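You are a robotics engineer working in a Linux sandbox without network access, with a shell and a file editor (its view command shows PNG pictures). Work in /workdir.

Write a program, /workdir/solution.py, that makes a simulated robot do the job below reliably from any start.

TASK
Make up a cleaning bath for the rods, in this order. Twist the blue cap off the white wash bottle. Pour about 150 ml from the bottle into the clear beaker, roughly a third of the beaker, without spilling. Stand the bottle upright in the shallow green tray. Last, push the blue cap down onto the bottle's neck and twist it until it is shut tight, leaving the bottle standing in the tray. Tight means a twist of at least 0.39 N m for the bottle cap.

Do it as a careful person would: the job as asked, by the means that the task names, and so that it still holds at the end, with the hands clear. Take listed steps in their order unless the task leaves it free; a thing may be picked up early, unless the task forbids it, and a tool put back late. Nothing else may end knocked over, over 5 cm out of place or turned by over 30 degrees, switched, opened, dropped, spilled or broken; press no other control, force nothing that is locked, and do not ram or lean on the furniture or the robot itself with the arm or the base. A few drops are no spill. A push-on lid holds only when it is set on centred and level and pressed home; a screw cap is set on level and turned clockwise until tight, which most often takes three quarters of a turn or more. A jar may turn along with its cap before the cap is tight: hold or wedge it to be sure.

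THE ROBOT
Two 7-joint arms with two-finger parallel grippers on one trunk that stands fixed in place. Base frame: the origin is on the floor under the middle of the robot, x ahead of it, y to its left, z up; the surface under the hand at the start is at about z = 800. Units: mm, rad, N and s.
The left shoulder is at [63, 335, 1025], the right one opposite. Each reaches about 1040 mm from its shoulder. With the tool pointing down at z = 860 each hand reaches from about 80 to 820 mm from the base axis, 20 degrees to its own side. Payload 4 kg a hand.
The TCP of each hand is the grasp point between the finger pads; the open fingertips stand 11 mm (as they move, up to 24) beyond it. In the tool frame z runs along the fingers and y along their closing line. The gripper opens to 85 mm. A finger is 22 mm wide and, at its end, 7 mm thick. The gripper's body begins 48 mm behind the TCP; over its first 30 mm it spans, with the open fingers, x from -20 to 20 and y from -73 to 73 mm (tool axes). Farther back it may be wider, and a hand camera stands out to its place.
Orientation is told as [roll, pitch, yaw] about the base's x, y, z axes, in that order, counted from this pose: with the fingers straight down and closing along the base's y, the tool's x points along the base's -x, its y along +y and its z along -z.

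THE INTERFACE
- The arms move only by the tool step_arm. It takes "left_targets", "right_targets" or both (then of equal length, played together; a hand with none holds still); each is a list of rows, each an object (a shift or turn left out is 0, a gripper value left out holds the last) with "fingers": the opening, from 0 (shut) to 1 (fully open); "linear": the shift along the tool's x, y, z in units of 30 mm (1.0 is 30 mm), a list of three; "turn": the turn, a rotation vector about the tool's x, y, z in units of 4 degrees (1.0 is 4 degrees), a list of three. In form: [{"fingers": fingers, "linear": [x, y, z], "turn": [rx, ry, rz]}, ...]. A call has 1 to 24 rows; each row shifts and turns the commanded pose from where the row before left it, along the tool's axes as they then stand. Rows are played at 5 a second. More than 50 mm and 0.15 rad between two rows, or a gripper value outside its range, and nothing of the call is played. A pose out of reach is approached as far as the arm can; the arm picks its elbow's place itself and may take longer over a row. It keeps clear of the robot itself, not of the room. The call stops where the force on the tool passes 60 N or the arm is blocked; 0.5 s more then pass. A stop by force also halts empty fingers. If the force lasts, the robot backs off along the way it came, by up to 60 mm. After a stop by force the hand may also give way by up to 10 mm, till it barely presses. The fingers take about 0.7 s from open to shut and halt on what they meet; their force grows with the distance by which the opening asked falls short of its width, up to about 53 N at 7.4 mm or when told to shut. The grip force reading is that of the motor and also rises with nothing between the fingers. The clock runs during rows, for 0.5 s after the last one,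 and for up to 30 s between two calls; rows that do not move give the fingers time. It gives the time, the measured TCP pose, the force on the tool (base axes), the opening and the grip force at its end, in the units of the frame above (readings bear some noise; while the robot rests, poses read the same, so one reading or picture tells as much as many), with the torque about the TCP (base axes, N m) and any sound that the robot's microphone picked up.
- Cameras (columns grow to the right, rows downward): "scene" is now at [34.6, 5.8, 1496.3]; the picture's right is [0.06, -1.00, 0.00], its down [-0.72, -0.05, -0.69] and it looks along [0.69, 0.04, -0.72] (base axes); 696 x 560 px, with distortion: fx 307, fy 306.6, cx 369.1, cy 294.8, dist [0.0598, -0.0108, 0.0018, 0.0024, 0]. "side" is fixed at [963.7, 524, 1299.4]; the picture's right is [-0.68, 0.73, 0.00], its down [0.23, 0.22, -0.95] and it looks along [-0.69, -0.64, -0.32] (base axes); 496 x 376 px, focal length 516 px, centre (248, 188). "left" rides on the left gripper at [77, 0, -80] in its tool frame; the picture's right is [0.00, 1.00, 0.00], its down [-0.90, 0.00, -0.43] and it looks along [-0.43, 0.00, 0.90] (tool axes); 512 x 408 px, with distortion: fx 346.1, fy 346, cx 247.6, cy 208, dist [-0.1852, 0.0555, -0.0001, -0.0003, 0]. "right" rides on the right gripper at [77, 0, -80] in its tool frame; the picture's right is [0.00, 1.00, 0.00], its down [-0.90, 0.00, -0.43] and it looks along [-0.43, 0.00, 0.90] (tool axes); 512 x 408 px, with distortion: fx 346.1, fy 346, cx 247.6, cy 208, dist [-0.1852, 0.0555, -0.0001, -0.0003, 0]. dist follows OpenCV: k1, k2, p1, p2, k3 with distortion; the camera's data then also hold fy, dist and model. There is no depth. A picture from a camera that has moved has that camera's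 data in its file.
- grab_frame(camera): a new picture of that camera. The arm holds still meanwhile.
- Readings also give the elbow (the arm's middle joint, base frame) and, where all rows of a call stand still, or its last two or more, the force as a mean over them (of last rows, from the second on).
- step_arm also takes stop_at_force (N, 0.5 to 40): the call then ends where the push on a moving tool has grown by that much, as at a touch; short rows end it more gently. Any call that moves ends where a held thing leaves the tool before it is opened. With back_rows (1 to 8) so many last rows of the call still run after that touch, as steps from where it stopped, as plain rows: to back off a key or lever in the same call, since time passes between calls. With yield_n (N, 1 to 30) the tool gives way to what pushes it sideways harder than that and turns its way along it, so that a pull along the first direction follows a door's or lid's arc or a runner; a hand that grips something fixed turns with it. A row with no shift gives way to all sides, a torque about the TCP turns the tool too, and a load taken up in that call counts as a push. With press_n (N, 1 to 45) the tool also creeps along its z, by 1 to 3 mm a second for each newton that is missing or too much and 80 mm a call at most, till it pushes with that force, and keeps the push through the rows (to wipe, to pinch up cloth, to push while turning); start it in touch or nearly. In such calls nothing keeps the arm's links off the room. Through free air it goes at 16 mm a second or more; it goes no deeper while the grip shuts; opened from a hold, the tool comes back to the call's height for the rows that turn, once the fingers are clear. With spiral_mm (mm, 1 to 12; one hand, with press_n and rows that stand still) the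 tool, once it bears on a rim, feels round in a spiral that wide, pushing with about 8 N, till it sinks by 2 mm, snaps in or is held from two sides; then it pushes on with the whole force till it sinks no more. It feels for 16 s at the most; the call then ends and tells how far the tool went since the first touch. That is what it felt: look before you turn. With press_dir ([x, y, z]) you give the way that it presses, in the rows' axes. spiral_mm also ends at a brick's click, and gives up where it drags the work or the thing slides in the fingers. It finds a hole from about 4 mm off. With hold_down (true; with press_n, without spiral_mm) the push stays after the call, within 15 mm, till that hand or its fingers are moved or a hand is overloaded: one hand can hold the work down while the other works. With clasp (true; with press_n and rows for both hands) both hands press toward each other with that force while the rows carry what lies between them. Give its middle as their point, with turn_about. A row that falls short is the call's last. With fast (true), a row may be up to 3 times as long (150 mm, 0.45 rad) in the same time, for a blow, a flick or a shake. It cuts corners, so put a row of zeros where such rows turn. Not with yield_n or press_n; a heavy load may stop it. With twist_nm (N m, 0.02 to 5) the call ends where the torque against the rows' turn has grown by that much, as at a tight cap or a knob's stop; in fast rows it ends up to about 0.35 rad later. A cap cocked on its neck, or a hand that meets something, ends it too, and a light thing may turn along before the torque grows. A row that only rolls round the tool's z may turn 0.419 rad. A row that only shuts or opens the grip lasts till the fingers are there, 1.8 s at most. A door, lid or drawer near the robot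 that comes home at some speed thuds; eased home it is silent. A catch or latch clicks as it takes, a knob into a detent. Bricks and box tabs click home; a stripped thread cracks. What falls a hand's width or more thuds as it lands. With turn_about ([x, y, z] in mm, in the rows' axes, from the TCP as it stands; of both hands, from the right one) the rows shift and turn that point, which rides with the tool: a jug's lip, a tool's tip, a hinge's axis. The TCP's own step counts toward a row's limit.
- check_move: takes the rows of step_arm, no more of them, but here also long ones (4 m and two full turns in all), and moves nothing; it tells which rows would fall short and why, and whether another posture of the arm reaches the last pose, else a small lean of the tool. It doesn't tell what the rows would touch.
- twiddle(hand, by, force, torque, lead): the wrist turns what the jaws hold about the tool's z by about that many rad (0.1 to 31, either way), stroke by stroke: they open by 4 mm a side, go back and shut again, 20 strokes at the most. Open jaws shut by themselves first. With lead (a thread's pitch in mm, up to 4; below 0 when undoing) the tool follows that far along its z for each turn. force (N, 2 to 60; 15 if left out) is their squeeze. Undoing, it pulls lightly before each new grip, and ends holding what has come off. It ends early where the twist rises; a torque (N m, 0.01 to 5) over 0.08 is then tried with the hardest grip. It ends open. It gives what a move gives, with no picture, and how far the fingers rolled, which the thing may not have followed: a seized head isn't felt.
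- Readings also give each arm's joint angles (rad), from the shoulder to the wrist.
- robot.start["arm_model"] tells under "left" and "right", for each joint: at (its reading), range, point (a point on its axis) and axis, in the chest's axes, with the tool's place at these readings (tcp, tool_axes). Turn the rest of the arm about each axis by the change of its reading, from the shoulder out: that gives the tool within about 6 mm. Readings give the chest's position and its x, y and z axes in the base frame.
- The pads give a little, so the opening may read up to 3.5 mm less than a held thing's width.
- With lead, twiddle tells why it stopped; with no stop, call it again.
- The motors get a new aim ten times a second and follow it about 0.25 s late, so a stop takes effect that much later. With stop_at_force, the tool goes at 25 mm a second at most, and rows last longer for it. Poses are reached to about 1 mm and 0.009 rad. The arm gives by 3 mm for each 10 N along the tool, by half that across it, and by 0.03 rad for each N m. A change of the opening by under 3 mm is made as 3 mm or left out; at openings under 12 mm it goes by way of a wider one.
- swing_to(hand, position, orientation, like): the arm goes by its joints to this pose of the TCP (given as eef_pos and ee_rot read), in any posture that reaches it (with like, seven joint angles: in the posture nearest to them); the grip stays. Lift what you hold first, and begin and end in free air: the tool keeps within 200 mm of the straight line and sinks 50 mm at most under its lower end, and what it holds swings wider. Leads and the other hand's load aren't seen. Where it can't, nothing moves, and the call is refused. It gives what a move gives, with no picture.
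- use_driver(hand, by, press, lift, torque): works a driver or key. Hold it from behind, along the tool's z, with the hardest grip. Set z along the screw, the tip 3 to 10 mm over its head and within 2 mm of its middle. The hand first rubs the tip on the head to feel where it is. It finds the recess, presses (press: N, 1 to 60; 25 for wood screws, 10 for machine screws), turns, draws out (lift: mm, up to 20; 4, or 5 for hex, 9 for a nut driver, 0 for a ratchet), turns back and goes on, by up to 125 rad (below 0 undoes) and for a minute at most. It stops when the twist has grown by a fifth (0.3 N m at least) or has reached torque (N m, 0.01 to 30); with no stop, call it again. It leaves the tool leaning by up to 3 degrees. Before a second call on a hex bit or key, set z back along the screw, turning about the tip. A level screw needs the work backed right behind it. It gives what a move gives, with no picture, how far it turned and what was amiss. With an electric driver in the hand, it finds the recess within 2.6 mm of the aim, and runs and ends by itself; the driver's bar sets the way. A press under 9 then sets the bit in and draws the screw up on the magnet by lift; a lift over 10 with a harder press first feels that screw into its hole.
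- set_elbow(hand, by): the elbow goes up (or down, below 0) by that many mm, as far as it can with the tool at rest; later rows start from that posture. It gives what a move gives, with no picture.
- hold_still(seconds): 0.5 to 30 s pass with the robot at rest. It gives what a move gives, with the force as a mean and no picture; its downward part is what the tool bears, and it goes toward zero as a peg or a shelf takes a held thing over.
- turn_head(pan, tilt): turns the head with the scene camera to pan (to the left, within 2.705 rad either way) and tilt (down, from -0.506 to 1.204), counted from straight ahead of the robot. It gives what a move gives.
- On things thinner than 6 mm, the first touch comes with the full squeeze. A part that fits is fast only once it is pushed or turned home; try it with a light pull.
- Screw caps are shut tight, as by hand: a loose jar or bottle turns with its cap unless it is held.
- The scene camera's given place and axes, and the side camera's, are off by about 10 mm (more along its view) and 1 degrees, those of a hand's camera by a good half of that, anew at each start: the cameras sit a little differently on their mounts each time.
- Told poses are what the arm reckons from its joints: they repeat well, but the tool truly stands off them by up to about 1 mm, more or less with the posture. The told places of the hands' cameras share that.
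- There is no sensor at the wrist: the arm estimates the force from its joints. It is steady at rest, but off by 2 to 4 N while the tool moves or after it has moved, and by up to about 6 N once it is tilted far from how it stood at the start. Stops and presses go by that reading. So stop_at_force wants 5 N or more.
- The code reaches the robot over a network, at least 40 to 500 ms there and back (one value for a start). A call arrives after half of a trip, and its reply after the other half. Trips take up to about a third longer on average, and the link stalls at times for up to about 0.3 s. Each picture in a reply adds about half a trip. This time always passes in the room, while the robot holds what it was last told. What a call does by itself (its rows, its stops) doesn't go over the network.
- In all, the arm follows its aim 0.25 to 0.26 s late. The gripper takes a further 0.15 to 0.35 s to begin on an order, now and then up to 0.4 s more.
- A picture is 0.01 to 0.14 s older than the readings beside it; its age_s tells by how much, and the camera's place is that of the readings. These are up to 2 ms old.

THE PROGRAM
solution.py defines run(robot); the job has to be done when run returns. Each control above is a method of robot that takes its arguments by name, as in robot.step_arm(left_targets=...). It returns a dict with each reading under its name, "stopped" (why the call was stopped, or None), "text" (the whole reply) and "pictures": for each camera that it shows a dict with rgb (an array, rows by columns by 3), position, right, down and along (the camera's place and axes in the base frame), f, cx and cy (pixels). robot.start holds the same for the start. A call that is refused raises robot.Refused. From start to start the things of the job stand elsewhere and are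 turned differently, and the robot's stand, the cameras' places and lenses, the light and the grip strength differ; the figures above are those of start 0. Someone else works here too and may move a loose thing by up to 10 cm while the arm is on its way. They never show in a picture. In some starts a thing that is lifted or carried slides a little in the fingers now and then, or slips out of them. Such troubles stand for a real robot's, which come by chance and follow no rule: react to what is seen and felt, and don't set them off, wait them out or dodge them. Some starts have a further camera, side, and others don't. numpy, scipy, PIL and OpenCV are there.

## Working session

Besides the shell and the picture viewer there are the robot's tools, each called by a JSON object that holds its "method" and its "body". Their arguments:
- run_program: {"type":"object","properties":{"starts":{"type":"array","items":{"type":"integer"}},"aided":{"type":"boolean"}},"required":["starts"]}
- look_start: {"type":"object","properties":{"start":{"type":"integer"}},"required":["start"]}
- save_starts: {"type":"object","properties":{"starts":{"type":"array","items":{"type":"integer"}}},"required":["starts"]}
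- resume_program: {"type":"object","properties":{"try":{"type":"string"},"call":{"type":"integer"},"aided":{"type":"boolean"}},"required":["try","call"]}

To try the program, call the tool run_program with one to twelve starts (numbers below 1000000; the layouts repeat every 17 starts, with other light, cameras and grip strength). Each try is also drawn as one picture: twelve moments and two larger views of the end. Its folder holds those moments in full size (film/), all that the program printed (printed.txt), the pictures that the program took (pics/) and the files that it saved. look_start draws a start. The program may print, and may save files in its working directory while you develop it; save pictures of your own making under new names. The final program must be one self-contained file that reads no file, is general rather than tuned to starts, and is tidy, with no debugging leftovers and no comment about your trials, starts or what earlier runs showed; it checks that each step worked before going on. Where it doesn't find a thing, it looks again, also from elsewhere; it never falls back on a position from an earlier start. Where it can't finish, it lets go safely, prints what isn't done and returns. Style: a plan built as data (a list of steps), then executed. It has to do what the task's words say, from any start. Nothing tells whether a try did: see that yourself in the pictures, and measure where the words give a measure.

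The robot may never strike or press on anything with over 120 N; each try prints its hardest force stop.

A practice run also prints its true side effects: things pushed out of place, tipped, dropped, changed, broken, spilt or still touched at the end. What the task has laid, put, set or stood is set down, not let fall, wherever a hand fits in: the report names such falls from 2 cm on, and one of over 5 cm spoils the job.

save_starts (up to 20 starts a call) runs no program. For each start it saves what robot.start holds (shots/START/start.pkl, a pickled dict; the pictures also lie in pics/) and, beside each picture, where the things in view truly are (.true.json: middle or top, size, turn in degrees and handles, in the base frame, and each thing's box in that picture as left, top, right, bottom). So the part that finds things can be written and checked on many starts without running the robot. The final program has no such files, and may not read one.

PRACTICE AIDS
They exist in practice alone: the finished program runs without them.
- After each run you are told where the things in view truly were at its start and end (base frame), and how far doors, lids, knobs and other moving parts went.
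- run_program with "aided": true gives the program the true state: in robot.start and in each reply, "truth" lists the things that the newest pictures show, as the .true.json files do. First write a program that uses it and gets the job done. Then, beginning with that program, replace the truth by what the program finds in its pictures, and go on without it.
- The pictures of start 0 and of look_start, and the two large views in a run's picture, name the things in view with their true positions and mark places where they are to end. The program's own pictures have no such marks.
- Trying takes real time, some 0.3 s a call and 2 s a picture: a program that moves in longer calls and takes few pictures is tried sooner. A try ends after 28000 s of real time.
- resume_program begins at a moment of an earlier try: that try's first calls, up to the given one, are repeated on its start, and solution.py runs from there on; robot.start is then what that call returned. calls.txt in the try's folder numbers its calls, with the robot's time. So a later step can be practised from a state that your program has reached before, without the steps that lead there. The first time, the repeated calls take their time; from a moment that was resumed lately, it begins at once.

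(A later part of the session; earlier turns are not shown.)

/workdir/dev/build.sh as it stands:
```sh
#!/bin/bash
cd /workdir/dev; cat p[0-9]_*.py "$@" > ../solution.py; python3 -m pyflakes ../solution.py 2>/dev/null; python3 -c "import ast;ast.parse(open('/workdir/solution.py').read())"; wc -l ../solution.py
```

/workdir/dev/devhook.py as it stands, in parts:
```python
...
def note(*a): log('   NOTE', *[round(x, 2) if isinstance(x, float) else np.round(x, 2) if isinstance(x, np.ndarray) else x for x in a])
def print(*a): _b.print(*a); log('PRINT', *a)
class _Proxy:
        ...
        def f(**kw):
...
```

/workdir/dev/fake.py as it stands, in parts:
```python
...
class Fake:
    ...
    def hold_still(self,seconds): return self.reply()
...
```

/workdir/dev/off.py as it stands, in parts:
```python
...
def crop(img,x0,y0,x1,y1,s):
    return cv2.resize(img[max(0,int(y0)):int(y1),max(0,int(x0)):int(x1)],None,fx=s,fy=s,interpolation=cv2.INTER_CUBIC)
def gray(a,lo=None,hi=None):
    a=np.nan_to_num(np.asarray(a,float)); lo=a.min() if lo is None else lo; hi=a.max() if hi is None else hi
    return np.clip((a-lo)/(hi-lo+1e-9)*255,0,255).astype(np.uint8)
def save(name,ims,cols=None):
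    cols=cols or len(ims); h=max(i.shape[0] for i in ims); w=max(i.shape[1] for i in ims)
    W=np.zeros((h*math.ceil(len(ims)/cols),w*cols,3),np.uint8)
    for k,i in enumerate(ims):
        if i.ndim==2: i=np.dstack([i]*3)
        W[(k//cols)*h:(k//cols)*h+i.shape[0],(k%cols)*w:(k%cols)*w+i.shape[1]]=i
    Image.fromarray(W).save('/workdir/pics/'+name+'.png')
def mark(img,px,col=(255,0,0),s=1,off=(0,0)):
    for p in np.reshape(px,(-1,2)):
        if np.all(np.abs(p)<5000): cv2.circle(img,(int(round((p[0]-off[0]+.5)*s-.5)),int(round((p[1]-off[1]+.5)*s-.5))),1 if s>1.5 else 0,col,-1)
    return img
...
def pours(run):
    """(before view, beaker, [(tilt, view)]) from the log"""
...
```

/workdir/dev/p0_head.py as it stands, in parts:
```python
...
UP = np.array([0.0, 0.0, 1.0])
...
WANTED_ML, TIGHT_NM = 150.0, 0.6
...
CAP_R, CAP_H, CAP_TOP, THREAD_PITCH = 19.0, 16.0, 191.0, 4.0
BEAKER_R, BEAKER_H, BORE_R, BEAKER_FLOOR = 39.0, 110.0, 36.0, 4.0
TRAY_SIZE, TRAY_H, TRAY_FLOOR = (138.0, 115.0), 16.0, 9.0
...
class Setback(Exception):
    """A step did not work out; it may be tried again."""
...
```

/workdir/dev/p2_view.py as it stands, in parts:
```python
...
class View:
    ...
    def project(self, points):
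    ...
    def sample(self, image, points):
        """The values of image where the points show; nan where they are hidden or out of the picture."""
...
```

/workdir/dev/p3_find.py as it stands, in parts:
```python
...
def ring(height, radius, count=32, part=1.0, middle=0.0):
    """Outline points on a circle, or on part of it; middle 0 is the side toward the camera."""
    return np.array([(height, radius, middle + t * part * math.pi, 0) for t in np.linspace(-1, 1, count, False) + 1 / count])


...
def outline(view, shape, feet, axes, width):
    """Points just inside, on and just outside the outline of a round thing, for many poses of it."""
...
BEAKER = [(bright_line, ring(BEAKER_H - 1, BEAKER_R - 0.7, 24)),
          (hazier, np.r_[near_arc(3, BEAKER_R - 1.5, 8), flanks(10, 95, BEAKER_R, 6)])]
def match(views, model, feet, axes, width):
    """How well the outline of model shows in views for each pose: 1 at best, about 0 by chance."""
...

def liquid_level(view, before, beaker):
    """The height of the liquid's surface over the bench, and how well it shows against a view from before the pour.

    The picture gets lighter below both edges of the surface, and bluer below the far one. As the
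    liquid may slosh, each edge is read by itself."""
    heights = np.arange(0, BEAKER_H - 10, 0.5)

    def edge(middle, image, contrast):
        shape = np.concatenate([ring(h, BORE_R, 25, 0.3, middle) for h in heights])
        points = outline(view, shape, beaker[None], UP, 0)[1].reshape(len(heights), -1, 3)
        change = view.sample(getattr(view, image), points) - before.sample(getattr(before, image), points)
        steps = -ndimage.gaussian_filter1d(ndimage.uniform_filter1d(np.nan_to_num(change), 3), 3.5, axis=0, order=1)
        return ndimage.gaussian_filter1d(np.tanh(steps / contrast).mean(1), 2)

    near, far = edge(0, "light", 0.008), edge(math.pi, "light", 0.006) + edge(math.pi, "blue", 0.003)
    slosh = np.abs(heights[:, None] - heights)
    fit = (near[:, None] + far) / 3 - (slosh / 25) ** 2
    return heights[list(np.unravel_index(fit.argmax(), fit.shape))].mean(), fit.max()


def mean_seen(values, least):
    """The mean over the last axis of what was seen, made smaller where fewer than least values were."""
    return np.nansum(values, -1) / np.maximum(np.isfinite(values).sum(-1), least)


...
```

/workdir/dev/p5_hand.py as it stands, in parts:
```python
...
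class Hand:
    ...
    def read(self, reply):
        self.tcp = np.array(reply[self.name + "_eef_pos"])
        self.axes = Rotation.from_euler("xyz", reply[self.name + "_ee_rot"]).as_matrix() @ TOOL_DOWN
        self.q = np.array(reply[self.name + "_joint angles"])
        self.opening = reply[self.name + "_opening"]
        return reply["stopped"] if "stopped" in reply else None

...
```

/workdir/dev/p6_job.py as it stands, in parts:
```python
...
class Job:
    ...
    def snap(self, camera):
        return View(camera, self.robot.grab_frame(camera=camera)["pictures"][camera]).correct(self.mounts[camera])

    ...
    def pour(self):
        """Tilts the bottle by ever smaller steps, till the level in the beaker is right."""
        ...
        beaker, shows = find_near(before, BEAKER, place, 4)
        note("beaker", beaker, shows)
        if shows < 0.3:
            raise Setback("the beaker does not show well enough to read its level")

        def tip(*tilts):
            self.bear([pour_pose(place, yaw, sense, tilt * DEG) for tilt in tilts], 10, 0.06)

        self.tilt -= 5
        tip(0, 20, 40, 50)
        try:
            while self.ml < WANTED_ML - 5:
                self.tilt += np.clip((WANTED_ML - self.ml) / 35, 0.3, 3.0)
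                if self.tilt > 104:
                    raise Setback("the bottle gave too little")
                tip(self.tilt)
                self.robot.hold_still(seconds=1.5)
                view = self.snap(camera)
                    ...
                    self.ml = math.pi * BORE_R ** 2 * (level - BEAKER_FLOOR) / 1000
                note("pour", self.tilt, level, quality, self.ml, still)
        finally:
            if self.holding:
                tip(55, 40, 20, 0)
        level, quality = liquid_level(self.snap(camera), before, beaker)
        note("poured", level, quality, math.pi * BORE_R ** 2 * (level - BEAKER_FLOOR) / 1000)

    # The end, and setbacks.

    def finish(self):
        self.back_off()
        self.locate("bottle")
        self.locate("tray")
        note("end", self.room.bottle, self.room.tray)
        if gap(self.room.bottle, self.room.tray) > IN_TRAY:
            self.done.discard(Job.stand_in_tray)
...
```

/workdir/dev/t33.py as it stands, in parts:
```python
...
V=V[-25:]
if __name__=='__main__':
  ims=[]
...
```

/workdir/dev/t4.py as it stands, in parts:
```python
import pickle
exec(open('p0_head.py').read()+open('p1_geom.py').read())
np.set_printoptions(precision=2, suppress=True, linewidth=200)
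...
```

{"method": "run_program", "body": {"starts": [35,39], "aided": true}}

```text
start 35: the program ran to its end; ended at 333 s after 167 calls; force stops 0; side effects: none; picture: runs/020_start35/film.png
truly, at the start (base frame, mm): tool wash bottle middle [681.0, -38.0, 894.0], turned 34.0 degrees; cleaning beaker middle [756.0, 189.0, 855.0], turned 93.0 degrees; green rod tray top [529.0, 67.0, 804.0], turned 44.0 degrees; bottle cap middle [681.0, -38.0, 983.0], turned 34.0 degrees; carbide rod blank middle [469.0, -377.0, 894.0], turned 180.0 degrees; carbide rod blank middle [385.0, -376.0, 894.0], turned 180.0 degrees; green rod tray middle [529.0, 67.0, 808.0], turned 44.0 degrees; carbide rod blank middle [385.0, -418.0, 894.0], turned -110.0 degrees; oil felt tin middle [330.0, 258.0, 808.0], turned 180.0 degrees; aluminium rod pallet middle [432.0, -419.0, 833.0], turned 180.0 degrees; carbide rod blank middle [385.0, -460.0, 894.0], turned -40.0 degrees; felt oiling block middle [340.0, 378.0, 812.0], turned -165.0 degrees; steel setting block middle [732.0, -232.0, 811.0], turned 180.0 degrees; ruby tipped master pin middle [325.0, -450.0, 852.0], turned 180.0 degrees
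truly, at the end (base frame, mm): tool wash bottle middle [529.0, 68.0, 903.0], turned 47.0 degrees; cleaning beaker middle [756.0, 189.0, 855.0], turned 93.0 degrees; green rod tray top [529.0, 67.0, 804.0], turned 44.0 degrees; bottle cap middle [529.0, 68.0, 992.0], turned -162.0 degrees; green rod tray middle [529.0, 67.0, 808.0], turned 44.0 degrees; oil felt tin middle [330.0, 258.0, 808.0], turned 180.0 degrees; steel setting block middle [732.0, -232.0, 811.0], turned 180.0 degrees; carbide rod blank middle [469.0, -377.0, 894.0], turned 180.0 degrees; bench brush middle [567.0, 397.0, 822.0], turned -160.0 degrees; station power selector middle [888.0, 150.0, 895.0], turned to 60.0 degrees (shut 0.0, open 60.0)
truly, parts that move: station power selector turns from 0 (shut) to 60 (open) degrees: 60 at the start, 60 to 60 on the way, 60 at the end; demagnetiser lid turns from 0 (shut) to 105 (open) degrees: -0 at the start, -0 to -0 on the way, -0 at the end; ink pad lid turns from 0 (shut) to 180 (open) degrees: 180 at the start, 180 to 180 on the way, 180 at the end; reset button slides from 0 (shut) to 4 (open) mm: -0 at the start, -0 to -0 on the way, -0 at the end; demag button slides from 0 (shut) to 4 (open) mm: -0 at the start, -0 to -0 on the way, -0 at the end; stop button slides from 0 (shut) to 4 (open) mm: -0 at the start, -0 to -0 on the way, -0 at the end; blow button slides from 0 (shut) to 4 (open) mm: -0 at the start, -0 to -0 on the way, -0 at the end; station emergency stop slides from 0 (shut) to 6 (open) mm: 0 at the start, 0 to 0 on the way, 0 at the end
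Done, with about 190 ml in the beaker.

start 39: the program ran to its end; ended at 338 s after 156 calls; force stops 0; side effects: none; picture: runs/020_start39/film.png
truly, at the start (base frame, mm): tool wash bottle middle [526.0, -188.0, 894.0], turned 95.0 degrees; cleaning beaker middle [585.0, 73.0, 855.0], turned 16.0 degrees; green rod tray top [392.0, -172.0, 804.0], turned -109.0 degrees; bottle cap middle [526.0, -188.0, 983.0], turned 95.0 degrees; carbide rod blank middle [419.0, -376.0, 894.0], turned -180.0 degrees; carbide rod blank middle [335.0, -376.0, 894.0], turned -180.0 degrees; carbide rod blank middle [335.0, -418.0, 894.0], turned -110.0 degrees; felt oiling block middle [290.0, 128.0, 812.0], turned -165.0 degrees; carbide rod blank middle [335.0, -460.0, 894.0], turned -40.0 degrees; oil felt tin middle [280.0, 8.0, 808.0], turned -180.0 degrees; aluminium rod pallet middle [382.0, -418.0, 833.0], turned -180.0 degrees; green rod tray middle [392.0, -172.0, 808.0], turned -109.0 degrees; ruby tipped master pin middle [275.0, -450.0, 852.0], turned -180.0 degrees; master pin stand middle [275.0, -450.0, 820.0], turned -180.0 degrees
truly, at the end (base frame, mm): tool wash bottle middle [394.0, -174.0, 903.0], turned 45.0 degrees; cleaning beaker middle [585.0, 73.0, 855.0], turned 16.0 degrees; green rod tray top [392.0, -172.0, 804.0], turned -109.0 degrees; bottle cap middle [394.0, -174.0, 992.0], turned 116.0 degrees; green rod tray middle [392.0, -172.0, 808.0], turned -109.0 degrees; carbide rod blank middle [335.0, -376.0, 894.0], turned -180.0 degrees; carbide rod blank middle [419.0, -376.0, 894.0], turned -180.0 degrees; carbide rod blank middle [335.0, -418.0, 894.0], turned -110.0 degrees; oil felt tin middle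 [280.0, 8.0, 808.0], turned -180.0 degrees; carbide rod blank middle [335.0, -460.0, 894.0], turned -40.0 degrees; aluminium rod pallet middle [382.0, -418.0, 833.0], turned -180.0 degrees; ruby tipped master pin middle [275.0, -450.0, 852.0], turned -180.0 degrees; felt oiling block middle [290.0, 128.0, 812.0], turned -165.0 degrees; steel setting block middle [682.0, -232.0, 811.0], turned -180.0 degrees; master pin stand middle [275.0, -450.0, 820.0], turned -180.0 degrees
truly, parts that move: station power selector turns from 0 (shut) to 60 (open) degrees: 60 at the start, 60 to 60 on the way, 60 at the end; demag button slides from 0 (shut) to 4 (open) mm: -0 at the start, -0 to -0 on the way, -0 at the end; demagnetiser lid turns from 0 (shut) to 105 (open) degrees: -0 at the start, -0 to -0 on the way, -0 at the end; station emergency stop slides from 0 (shut) to 6 (open) mm: 0 at the start, 0 to 0 on the way, 0 at the end
Done, with about 148 ml in the beaker.
```

```bash
cd /workdir; W=170 ./lg 020_start35; W=130 ./lg 020_start39 | grep -v "see \|find "
```

```text
== 020_start35
 find bottle [681.63 -39.04 800. ] 0.83
 find beaker [757.94 189.56 800. ] 0.51
 find tray [529.16 68.06 809. ] 0.78
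 plan left [9.47] {'grip': [683, -41, 895, 300], 'shift': [601, -72, 930, 300], 'to beaker': [646, 157, 930, 285], 'to tray': [530, 66, 930, 285]}
 plan right [7.91] {'grip': [682, -37, 895, 75], 'shift': [419, -38, 930, 105], 'to beaker': [641, 192, 930, 90], 'to tray': [529, 70, 930, 90]}
 plan right [7.91] {'grip': [682, -37, 895, 75], 'shift': [419, -38, 930, 105], 'to beaker': [641, 192, 930, 90], 'to tray': [529, 70, 930, 90]}
 find bottle [680.76 -36.71 800. ] 0.94
 find bottle [681.18 -37.13 800. ] 0.93
 see bottle [681.04 -38.69 800. ] 0.8
 see bottle [680.67 -38.95 800. ] 0.83
 plan right [5.67] {'shift': [479, -68, 930, 105], 'to beaker': [641, 192, 930, 90], 'to tray': [529, 70, 930, 90]}
35 step_arm 91.9  STOP stopped in row 7 (right hand): the force on the tool changed by as much as was asked; the 
 see bottle [479.48 -69.09 800. ] 0.83
 see cap [478.98 -69.23 991. ] 0.82
 see cap [478.81 -69.94 991. ] 0.76
48 twiddle 153.2 {'hand': 'left', 'by': -12.0, 'force': 50, 'lead': -4.0} STOP it has come off its thread and is still held -6.999 
 cap and mouth [479.78 -69.26 988. ] 0.94 [-2.01 -0.23 3.79 -0. ] 0.88
 plan right [5.23] {'to beaker': [641, 191, 930, 90], 'to tray': [529, 70, 930, 90]}
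53 step_arm 162.0  STOP stopped in row 6 (left hand): the force on the tool changed by as much as was asked; the c 
 plan right [4.48] {'to beaker': [641, 191, 930, 90], 'to tray': [529, 70, 930, 90]}
 find beaker [755.41 189.5 800. ] 0.68
 find beaker [755.14 189.23 800. ] 0.69
 beaker [755.57 187.57 800. ] 0.73
 pour 80.0 11.5 0.61 30.54 0.62
 pour 83.0 25.25 0.49 86.52 0.63
 pour 84.81 28.5 0.33 99.75 0.63
 pour 86.25 28.25 0.29 99.75 0.64
 pour 87.69 50.75 0.34 190.34 0.65
 poured 50.75 0.35 190.34
 plan right [0.81] {'to tray': [529, 70, 930, 90]}
 find tray [526.13 69.92 809. ] 0.64
 find tray [525.74 71.33 809. ] 0.73
119 step_arm 248.2  STOP stopped in row 7 (right hand): the force on the tool changed by as much as was asked; the 
 see bottle [528.98 67.4 809. ] 0.79
 find tray [524.73 70.42 809. ] 0.66
 find cap [421.11 141.32 800. ] 0.79
 loose cap [422.35 139.44 800. ] None 0.79 False
 cap and mouth [528. 68.75 997. ] 0.84 [-0.6 -0.5 8.34 -0. ] 0.86
140 step_arm 277.4  STOP stopped in row 7 (left hand): the force on the tool changed by as much as was asked; the c 
 height 6.85
 height 6.74
 height 4.65
 turned [-0.18 -0.5 8.55] 0.0 3.14 False
 see cap [ 529.36 71.51 1001. ] 0.77
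 see cap [ 528.9 71.7 1001. ] 0.68
153 twiddle 310.8 {'hand': 'left', 'by': 10.0, 'force': 30, 'torque': 0.6, 'lead': 4.0} STOP the twist at the wrist rose to the torque asked for 1.239 
 twiddled the twist at the wrist rose to the torque asked for 4.38
 see cap [ 530.5 69.84 1000. ] 0.8
 find bottle [529.02 69.15 809. ] 0.9
 find tray [527.55 69.77 809. ] 0.8
 end [529.02 69.15 809. ] [527.55 69.77 809. ]
PRINT Done, with about 190 ml in the beaker.
cpu 48.159149512999996
== 020_start39
 plan left [4.8] {'grip': [527, -190, 895, 285], 'to beaker': [469, 71, 930, 270], 'to tray': [392, -175, 930, 270]}
 plan right [8.4] {'grip': [528, -190, 895, 315], 'shift': [511, -71, 930, 315], 'to beaker': [587, -44, 930, 360], 'to tray': [39
 plan left [4.8] {'grip': [527, -190, 895, 285], 'to beaker': [469, 71, 930, 270], 'to tray': [392, -175, 930, 270]}
 plan left [4.13] {'to beaker': [469, 71, 930, 270], 'to tray': [392, -175, 930, 270]}
39 twiddle 121.9 {'hand': 'right', 'by': -12.0, 'force': 50, 'lead': -4.0} STOP it has come off its thread and is still held -5.42
 cap and mouth [ 526.74 -187.77 988. ] 0.94 [-2.29 -0.04 5.77 -0. ] 0.83
 plan left [9.01] {'to beaker': [702, 71, 930, 270], 'to tray': [391, -175, 930, 240]}
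44 step_arm 132.4  STOP stopped in row 7 (right hand): the force on the tool changed by as much as was asked; the 
 plan left [8.28] {'to beaker': [702, 71, 930, 270], 'to tray': [391, -175, 930, 240]}
 beaker [587.66 72.13 800. ] 0.75
 pour 80.0 13.5 0.69 38.68 0.79
 pour 83.0 25.75 0.79 88.56 0.77
 pour 84.76 36.0 0.68 130.29 0.8
 pour 85.32 39.25 0.67 143.52 0.78
 pour 85.62 40.25 0.56 147.59 0.79
 poured 41.0 0.62 150.65
 plan left [2.58] {'to tray': [391, -175, 930, 240]}
111 step_arm 246.3  STOP stopped in row 7 (left hand): the force on the tool changed by as much as was asked; the c 
 loose cap [ 602.53 -308.05 800. ] None 0.73 False
 cap and mouth [ 394.07 -174.09 997. ] 0.93 [-2.07 0.04 9.57 -0.01] 0.73
132 step_arm 282.6  STOP stopped in row 7 (right hand): the force on the tool changed by as much as was asked; the 
 height 7.2
 height 7.1
 height 5.2
 turned [-0.52 0.04 7.8 ] -0.0 3.14 False
144 twiddle 319.2 {'hand': 'right', 'by': 10.0, 'force': 30, 'torque': 0.6, 'lead': 4.0} STOP the twist at the wrist rose to the t
 twiddled the twist at the wrist rose to the torque asked for 4.64
 end [ 393.56 -173.72 809. ] [ 389.6 -171.27 809. ]
PRINT Done, with about 148 ml in the beaker.
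cpu 46.228964166
```

```bash
cd /workdir; sed -n 60,200p dev/off.py; grep -n "PIC\|NOTE pour\|NOTE beaker" runs/020_start35/log.txt | cut -c1-70 | sed -n 22,60p
```

```text
def pours(run):
    """(before view, beaker, [(tilt, view)]) from the log"""
    V,_=survey(run); n=0; out=[]; before=None
    for l in open(f'/workdir/runs/{run}/log.txt'):
        if ' PIC ' in l: n+=1
        if 'NOTE beaker' in l: before=V[n-1]; bk=np.array([float(x) for x in l[l.index('[')+1:l.index(']')].split()]); out=[]
        if 'NOTE pour ' in l: out.append((float(l.split()[2]),V[n-1]))
        if 'NOTE poured' in l: out.append((0,V[n-1]))
    return before,bk,out
126:62 PIC 22 left {"bottle": [[642.0, 188.0, 929.0], 0], "beaker": [[
127:63 PIC 23 scene {"bottle": [[642.0, 188.0, 929.0], 0], "beaker": [
129:64 PIC 24 left {"bottle": [[642.0, 188.0, 929.0], 0], "beaker": [[
130:   NOTE beaker [755.57 187.57 800.  ] 0.73
136:68 PIC 25 left {"bottle": [[659.0, 212.0, 932.0], 53], "beaker": [
137:   NOTE pour 53.0 70.0 0.06 0.0 0.67
141:71 PIC 26 left {"bottle": [[660.0, 213.0, 934.0], 56], "beaker": [
142:   NOTE pour 56.0 31.5 0.06 0.0 0.67
146:74 PIC 27 left {"bottle": [[659.0, 215.0, 935.0], 59], "beaker": [
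147:   NOTE pour 59.0 30.0 0.06 0.0 0.62
151:77 PIC 28 left {"bottle": [[658.0, 217.0, 937.0], 62], "beaker": [
152:   NOTE pour 62.0 31.5 0.06 0.0 0.58
156:80 PIC 29 left {"bottle": [[657.0, 219.0, 938.0], 65], "beaker": [
157:   NOTE pour 65.0 31.25 0.07 0.0 0.61
161:83 PIC 30 left {"bottle": [[656.0, 221.0, 938.0], 68], "beaker": [
162:   NOTE pour 68.0 31.5 0.05 0.0 0.59
166:86 PIC 31 left {"bottle": [[656.0, 224.0, 939.0], 71], "beaker": [
167:   NOTE pour 71.0 32.0 0.04 0.0 0.59
171:89 PIC 32 left {"bottle": [[656.0, 225.0, 940.0], 74], "beaker": [
172:   NOTE pour 74.0 31.5 0.06 0.0 0.62
176:92 PIC 33 left {"bottle": [[657.0, 228.0, 942.0], 77], "beaker": [
177:   NOTE pour 77.0 41.75 0.13 0.0 0.6
181:95 PIC 34 left {"bottle": [[658.0, 230.0, 944.0], 80], "beaker": [
182:   NOTE pour 80.0 11.5 0.61 30.54 0.62
186:98 PIC 35 left {"bottle": [[659.0, 232.0, 946.0], 83], "beaker": [
187:   NOTE pour 83.0 25.25 0.49 86.52 0.63
191:101 PIC 36 left {"bottle": [[659.0, 234.0, 948.0], 85], "beaker": 
192:   NOTE pour 84.81 28.5 0.33 99.75 0.63
196:104 PIC 37 left {"bottle": [[660.0, 234.0, 949.0], 86], "beaker": 
197:   NOTE pour 86.25 28.25 0.29 99.75 0.64
201:107 PIC 38 left {"bottle": [[661.0, 236.0, 950.0], 88], "beaker": 
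202:   NOTE pour 87.69 50.75 0.34 190.34 0.65
207:110 PIC 39 left {"bottle": [[639.0, 188.0, 930.0], 0], "beaker": [
208:   NOTE poured 50.75 0.35 190.34
213:112 PIC 40 left {"bottle": [[639.0, 188.0, 930.0], 0], "beaker": [
214:113 PIC 41 scene {"bottle": [[639.0, 188.0, 930.0], 0], "beaker": 
221:116 PIC 42 left {"bottle": [[528.0, 68.0, 930.0], 0], "beaker": [[
222:117 PIC 43 scene {"bottle": [[528.0, 68.0, 930.0], 0], "beaker": [
230:121 PIC 44 right {"bottle": [[529.0, 69.0, 903.0], 0], "beaker": [
```

```bash
cd /workdir/dev; cat > t35.py <<'E'
exec(open('/workdir/dev/off.py').read())
run=sys.argv[1]
before,bk,P=pours(run)
c=before.project(bk+55*UP)
ims=[crop(v.rgb,c[0]-75,c[1]-85,c[0]+75,c[1]+85,2.2) for v in [before]+[v for t,v in P[-7:]]]
save('m',ims,4)
E
python3 t35.py 020_start35
```

```text
(no output)
```

View /workdir/pics/m.png

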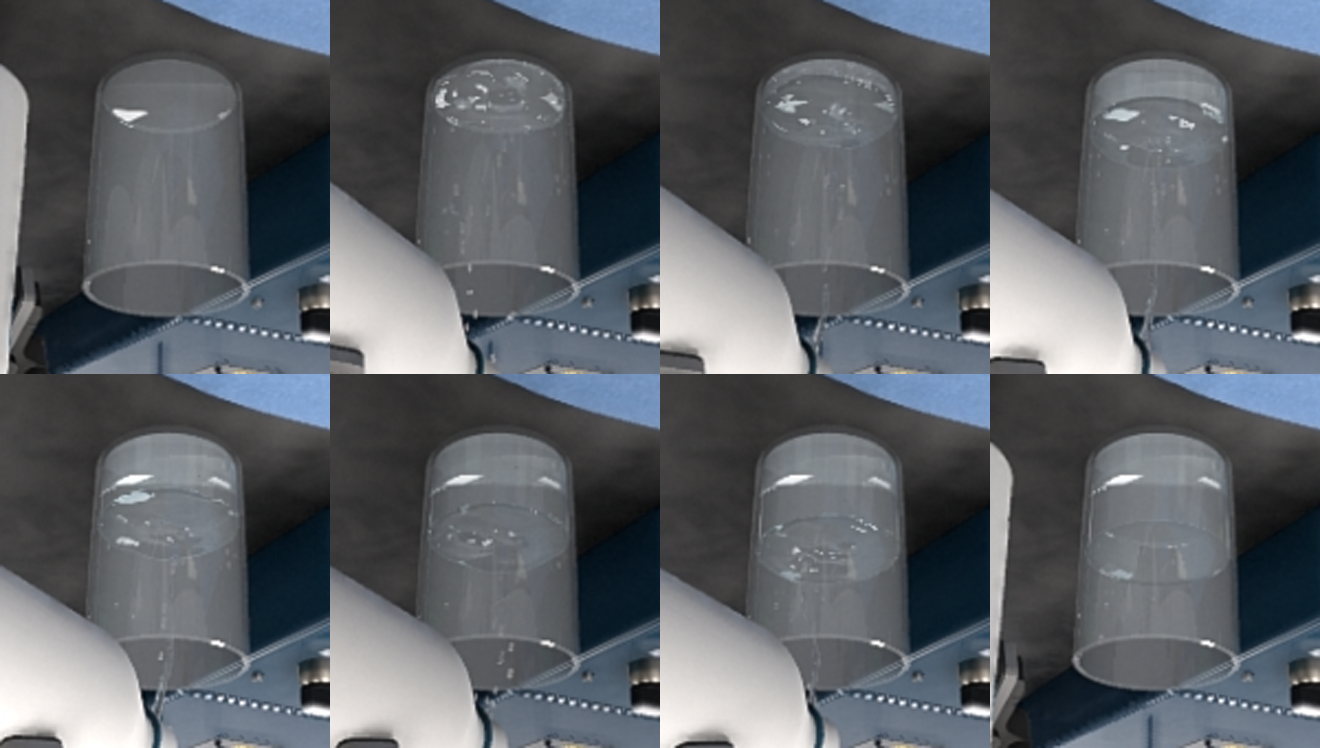

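```bash
cd /workdir/dev; grep -l "NOTE pour " ../runs/*/log.txt; cat > t36.py <<'E'
exec(open('/workdir/dev/off.py').read())
import matplotlib
E
python3 t36.py 2>&1 | tail -1; for r in $(grep -l "NOTE pour " ../runs/*/log.txt); do echo $r $(grep "NOTE pour " $r | awk '$3>75{printf "%.1f:%.0f(%.1f) ", $3,$4,$5}') $(grep "NOTE poured" $r | awk '{print "end",$3,$4}'); done
```

```text
../runs/010_start22/log.txt
../runs/011_start22/log.txt
../runs/011_start23/log.txt
../runs/012_start36/log.txt
../runs/012_start40/log.txt
../runs/020_start35/log.txt
../runs/020_start39/log.txt
ModuleNotFoundError: No module named 'matplotlib'
../runs/010_start22/log.txt 76.0:32(0.1) 78.0:6(0.4) 80.0:12(0.8) 82.0:22(0.8) 84.0:32(0.6) 85.0:39(0.6) 85.3:40(0.5) end 41.0 0.5584777
../runs/011_start22/log.txt 77.0:53(0.2) 80.0:11(0.6) 83.0:25(0.8) 84.8:34(0.7) 85.6:38(0.6) 85.9:44(0.4) end 39.0 0.2684521
../runs/011_start23/log.txt 77.0:37(0.2) 80.0:12(0.7) 83.0:26(0.6) 84.7:35(0.7) 85.3:42(0.5) end 39.5 0.58638704
../runs/012_start36/log.txt 77.0:7(0.2) 80.0:14(0.6) 83.0:27(0.6) 84.6:35(0.5) 85.3:42(0.5) end 42.0 0.47
../runs/012_start40/log.txt 77.0:52(0.2) 80.0:12(0.6) 83.0:25(0.6) 84.8:36(0.6) 85.4:40(0.4) end 39.75 0.56
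../runs/020_start35/log.txt 77.0:42(0.1) 80.0:12(0.6) 83.0:25(0.5) 84.8:28(0.3) 86.2:28(0.3) 87.7:51(0.3) end 50.75 0.35
../runs/020_start39/log.txt 77.0:68(0.2) 80.0:14(0.7) 83.0:26(0.8) 84.8:36(0.7) 85.3:39(0.7) 85.6:40(0.6) end 41.0 0.62
```

```bash
cd /workdir/dev; cat > t36.py <<'E'
exec(open('/workdir/dev/off.py').read())
RUNS=['010_start22','011_start22','011_start23','012_start36','012_start40','020_start35','020_start39']
if __name__=='__main__':
  ims=[]
  for run in RUNS[1:]:
    before,bk,P=pours(run)
    c=before.project(bk+35*UP); s=before.K[0,0]/np.linalg.norm(bk+35*UP-before.origin)
    def cut(a):
        im=cv2.resize(a[int(c[1]-55*s):int(c[1]+55*s),int(c[0]-50*s):int(c[0]+50*s)],(200,220),interpolation=cv2.INTER_CUBIC)
        return im[::-1,::-1] if before.axes[1,2]>0 else im
    v=P[-3][1]; e=P[-1][1]
    ims+=[cut(before.rgb),cut(v.rgb),cut(gray(v.light-before.light,-.15,.3)),cut(e.rgb),cut(gray(e.light-before.light,-.15,.3)),cut(gray(e.blue-before.blue,-.05,.1))]
  save('m',ims,6)
E
python3 t36.py
```

```text
(no output)
```

View /workdir/pics/m.png

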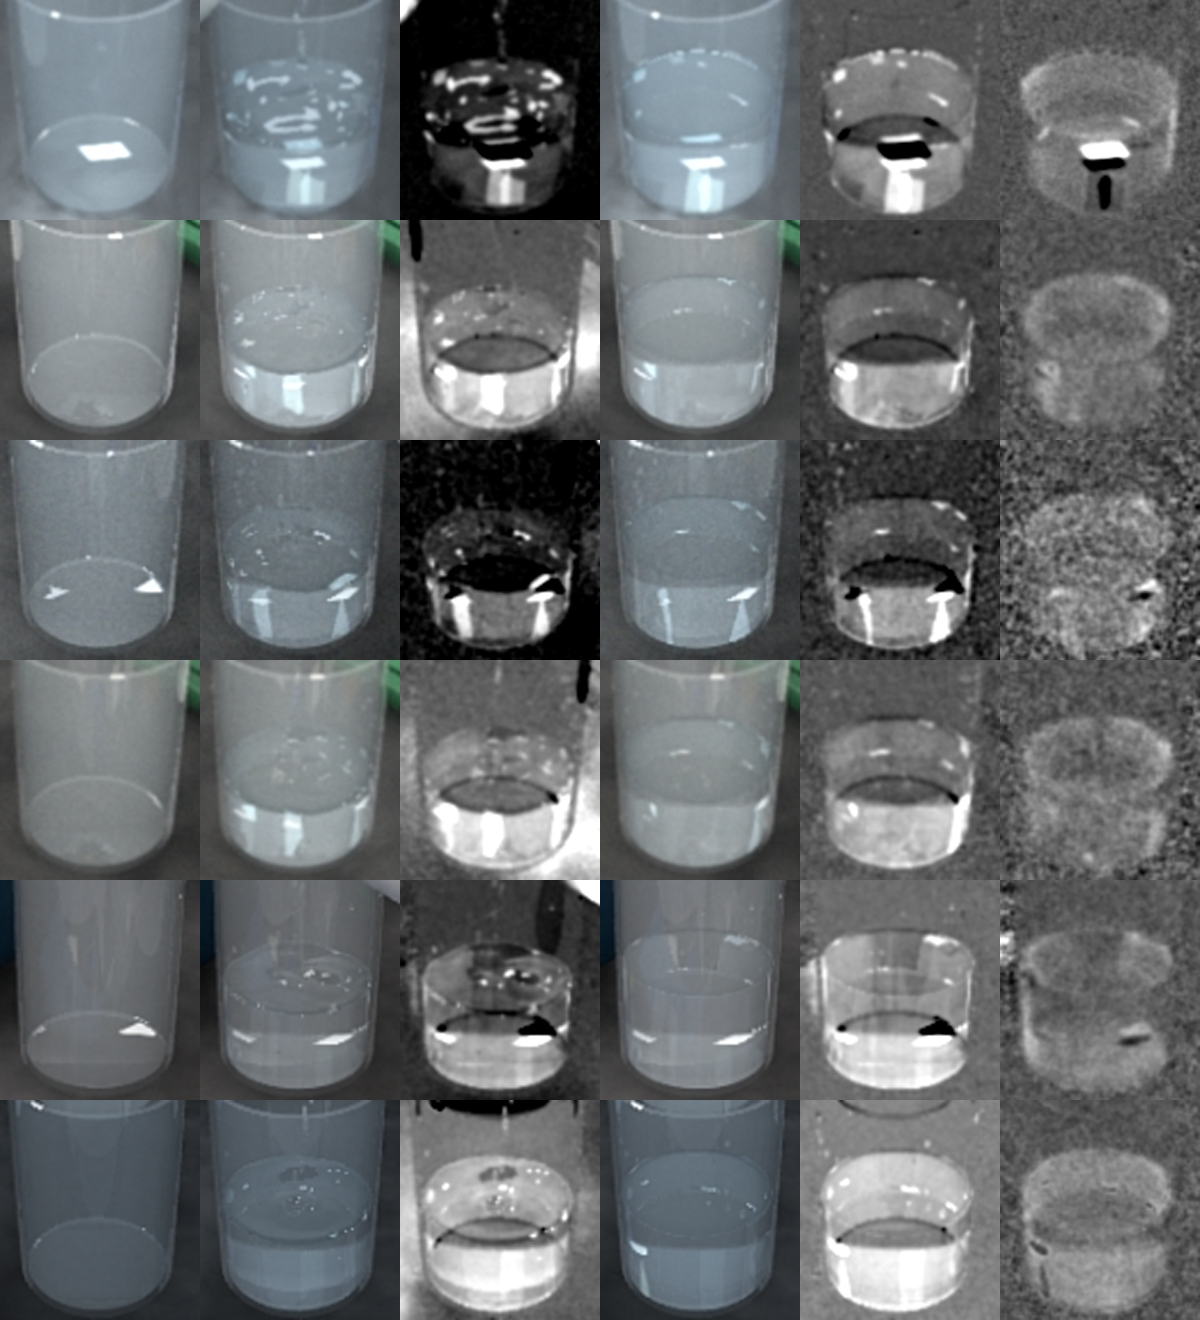

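```bash
cd /workdir/dev; cat > t37.py <<'E'
exec(open('/workdir/dev/t36.py').read().split("if __name__")[0])
HS=np.arange(0,100,0.5)
def cues(view,before,beaker,part=0.4):
    shape=np.concatenate([ring(h,BORE_R,31,part,math.pi) for h in HS])
    pts=outline(view,shape,beaker[None],UP,0)[1].reshape(len(HS),-1,3)
    out=[]
    for image,c in (('light',.006),('blue',.003)):
        ch=np.nan_to_num(view.sample(getattr(view,image),pts)-before.sample(getattr(before,image),pts))
        st=-ndimage.gaussian_filter1d(ndimage.uniform_filter1d(ch,3),3.5,axis=0,order=1)
        out.append(ndimage.gaussian_filter1d(np.tanh(st/c).mean(1),2))
    return out
if __name__=='__main__':
  ims=[]
  for run in RUNS:
    before,bk,P=pours(run); s=''
    for t,v in P:
        if 0<t<74: continue
        l,b=cues(v,before,bk); f=(l+b)/2
        pk=np.flatnonzero(f==ndimage.maximum_filter1d(f,15)); pk=pk[np.argsort(-f[pk])][:2]
        s+=f' | {t:.1f}: '+' '.join(f'{HS[i]:.0f}({f[i]:.2f})' for i in pk)
    print(run,s)
    c=before.project(bk+35*UP); sc=before.K[0,0]/np.linalg.norm(bk+35*UP-before.origin)
    x0,y0=int(c[0]-50*sc),int(c[1]-55*sc); k=3.2/sc
    im=crop(v.rgb,x0,y0,x0+100*sc,y0+110*sc,k); im=gray(im,np.percentile(im,3),np.percentile(im,99))
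    mark(im,v.project(outline(v,ring(HS[pk[0]],BORE_R,16),bk[None],UP,0)[1]),s=k,off=(x0,y0))
    ims.append(im[::-1,::-1] if before.axes[1,2]>0 else im)
  save('m',ims,4)
E
python3 t37.py
```

```text
010_start22  | 74.0: 2(0.06) 82(0.06) | 76.0: 61(0.08) 91(0.07) | 78.0: 3(0.12) 23(0.07) | 80.0: 12(0.65) 80(0.06) | 82.0: 22(0.65) 44(0.06) | 84.0: 32(0.56) 70(0.09) | 85.0: 38(0.50) 30(0.21) | 85.3: 42(0.44) 32(0.15) | 0.0: 42(0.59) 24(0.09)
011_start22  | 74.0: 4(0.05) 54(0.05) | 77.0: 2(0.15) 50(0.05) | 80.0: 10(0.47) 81(0.11) | 83.0: 26(0.57) 82(0.08) | 84.8: 36(0.57) 14(0.07) | 85.6: 42(0.61) 18(0.06) | 85.9: 46(0.65) 28(0.07) | 0.0: 46(0.65) 22(0.06)
011_start23  | 74.0: 62(0.06) 9(0.05) | 77.0: 16(0.06) 44(0.06) | 80.0: 12(0.56) 36(0.04) | 83.0: 25(0.52) 36(0.05) | 84.7: 34(0.50) 50(0.05) | 85.3: 42(0.45) 58(0.06) | 0.0: 41(0.54) 80(0.05)
012_start36  | 74.0: 62(0.08) 17(0.08) | 77.0: 6(0.09) 54(0.09) | 80.0: 14(0.49) 40(0.09) | 83.0: 26(0.42) 52(0.10) | 84.6: 37(0.52) 54(0.06) | 85.3: 42(0.60) 30(0.12) | 0.0: 43(0.49) 68(0.08)
012_start40  | 74.0: 10(0.07) 96(0.07) | 77.0: 10(0.10) 36(0.07) | 80.0: 11(0.52) 38(0.06) | 83.0: 24(0.47) 96(0.08) | 84.8: 36(0.45) 23(0.11) | 85.4: 42(0.39) 24(0.10) | 0.0: 41(0.55) 82(0.06)
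020_start35  | 74.0: 42(0.06) 80(0.04) | 77.0: 6(0.14) 43(0.06) | 80.0: 10(0.54) 41(0.05) | 83.0: 26(0.35) 40(0.08) | 84.8: 36(0.34) 7(0.16) | 86.2: 42(0.39) 28(0.12) | 87.7: 50(0.51) 8(0.13) | 0.0: 51(0.47) 29(0.08)
020_start39  | 74.0: 71(0.30) 80(0.23) | 77.0: 69(0.29) 79(0.26) | 80.0: 13(0.66) 70(0.29) | 83.0: 26(0.70) 70(0.28) | 84.8: 37(0.65) 70(0.30) | 85.3: 42(0.69) 70(0.30) | 85.6: 44(0.59) 70(0.30) | 0.0: 45(0.65) 62(0.08)
```

View /workdir/pics/m.png

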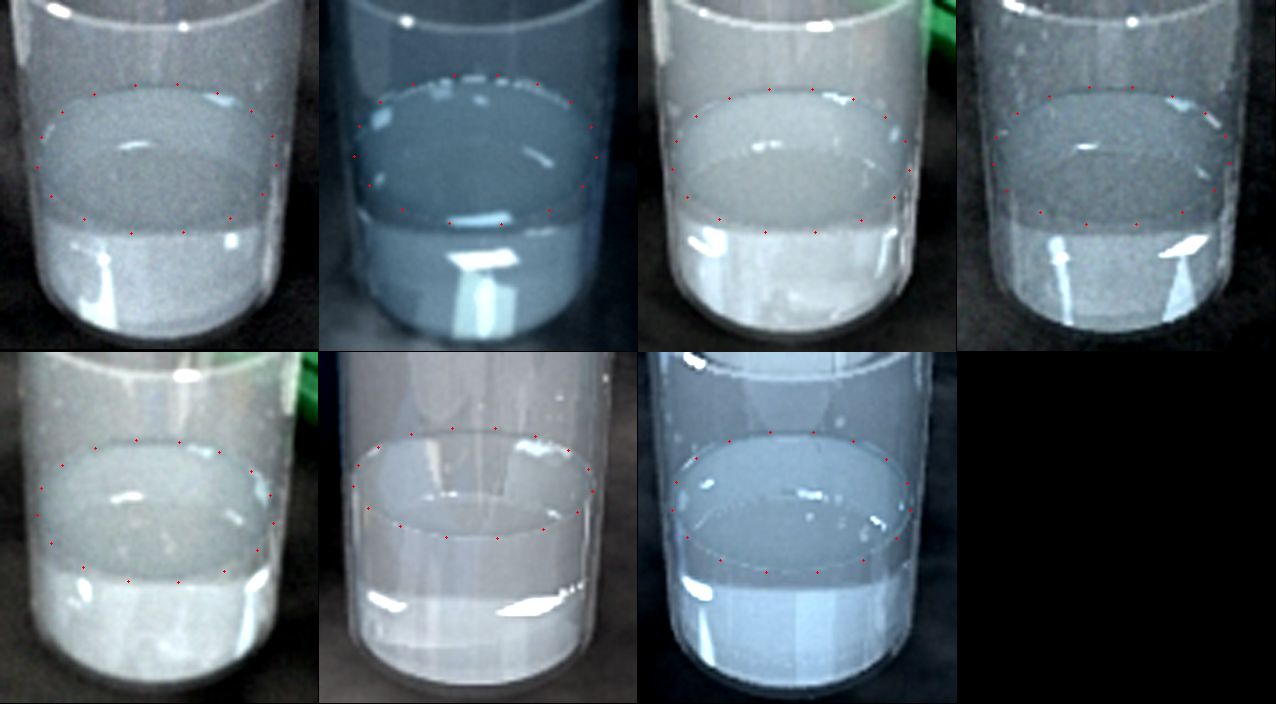

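```bash
cd /workdir/dev; python3 - <<'E'
s=open('p3_find.py').read()
a=s.index("def liquid_level"); b=s.index("def mean_seen")
s=s[:a]+'''def liquid_volume(view, before, beaker, expected):
    """The ml in the beaker, or None if no surface shows against a view from before the pour.

    It goes by the surface's far edge, below which the picture gets lighter and bluer; the near edge
    is easily mistaken for the beaker's floor."""
    heights = np.arange(0, BEAKER_H - 10, 0.5)
    volumes = math.pi * BORE_R ** 2 * (heights - BEAKER_FLOOR) / 1000
    shape = np.concatenate([ring(h, BORE_R, 31, 0.4, math.pi) for h in heights])
    points = outline(view, shape, beaker[None], UP, 0)[1].reshape(len(heights), -1, 3)

    def edge(now, then, contrast):
        change = np.nan_to_num(view.sample(now, points) - before.sample(then, points))
        steps = -ndimage.gaussian_filter1d(ndimage.uniform_filter1d(change, 3), 3.5, axis=0, order=1)
        return ndimage.gaussian_filter1d(np.tanh(steps / contrast).mean(1), 2)

    fit = (edge(view.light, before.light, 0.006) + edge(view.blue, before.blue, 0.003)) / 2 - ((volumes - expected) / 360) ** 2
    note("level", heights[fit.argmax()], fit.max(), volumes[fit.argmax()], expected)
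    return volumes[fit.argmax()] if fit.max() > 0.25 else None


'''+s[b:]
open('p3_find.py','w').write(s)
s=open('p6_job.py').read()
a=s.index("        self.tilt -= 5\n"); b=s.index("    # The end, and setbacks.")
s=s[:a]+'''        def gauge(expected):
            self.robot.hold_still(seconds=1.5)
            view = self.snap(camera)
            if match([view], BEAKER, beaker[None], UP, 0)[0] < 0.4 * shows:
                raise Setback("the beaker is not where it was")
            seen = liquid_volume(view, before, beaker, expected)
            self.ml = expected if seen is None else seen
            note("pour", self.tilt, seen, self.ml)

        self.tilt, at_first = self.tilt - 5, self.ml
        tip(0, 20, 40, 50)
        try:
            while self.ml < WANTED_ML - 5:
                step = np.clip((WANTED_ML - self.ml) / ML_PER_DEGREE * 0.6, 0.3, 3.0)
                if self.tilt + step > 104:
                    raise Setback("the bottle gave too little")
                self.tilt += step
                tip(self.tilt)
                gauge(self.ml + ML_PER_DEGREE * step * (self.ml > at_first + 10))
        finally:
            if self.holding:
                tip(55, 40, 20, 0)
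        gauge(self.ml)
        if self.ml < WANTED_ML - 15:
            raise Setback("the beaker holds too little")

'''+s[b:]
open('p6_job.py','w').write(s)
s=open('p0_head.py').read()
s=s.replace("BEAKER_R, BEAKER_H,","ML_PER_DEGREE = 20.0  # what a bottle of this shape gives as it is tilted on, once it flows\nBEAKER_R, BEAKER_H,")
open('p0_head.py','w').write(s)
E
./build.sh devhook.py; sed -i "s/grep -v 'NOTE steer\\\\|NOTE pour .\* 0.0 0'/grep -v 'NOTE steer\\\\|NOTE pour .* None 0.0\\\\|NOTE level'/" ../lg; cat ../lg
```

```text
1548 ../solution.py
#!/bin/bash
# compact log: notes, prints, stops
for r in "$@"; do echo "== $r"; grep -E 'NOTE|PRINT|STOP|REFUSED|Error|cpu' /workdir/runs/$r/log.txt | grep -v 'NOTE steer\|NOTE pour .* None 0.0\|NOTE level' | sed -E 's/ +/ /g; s/NOTE //; s/\{.(left|right)_targets[^}]*\}//' | cut -c1-${W:-150}; done
```

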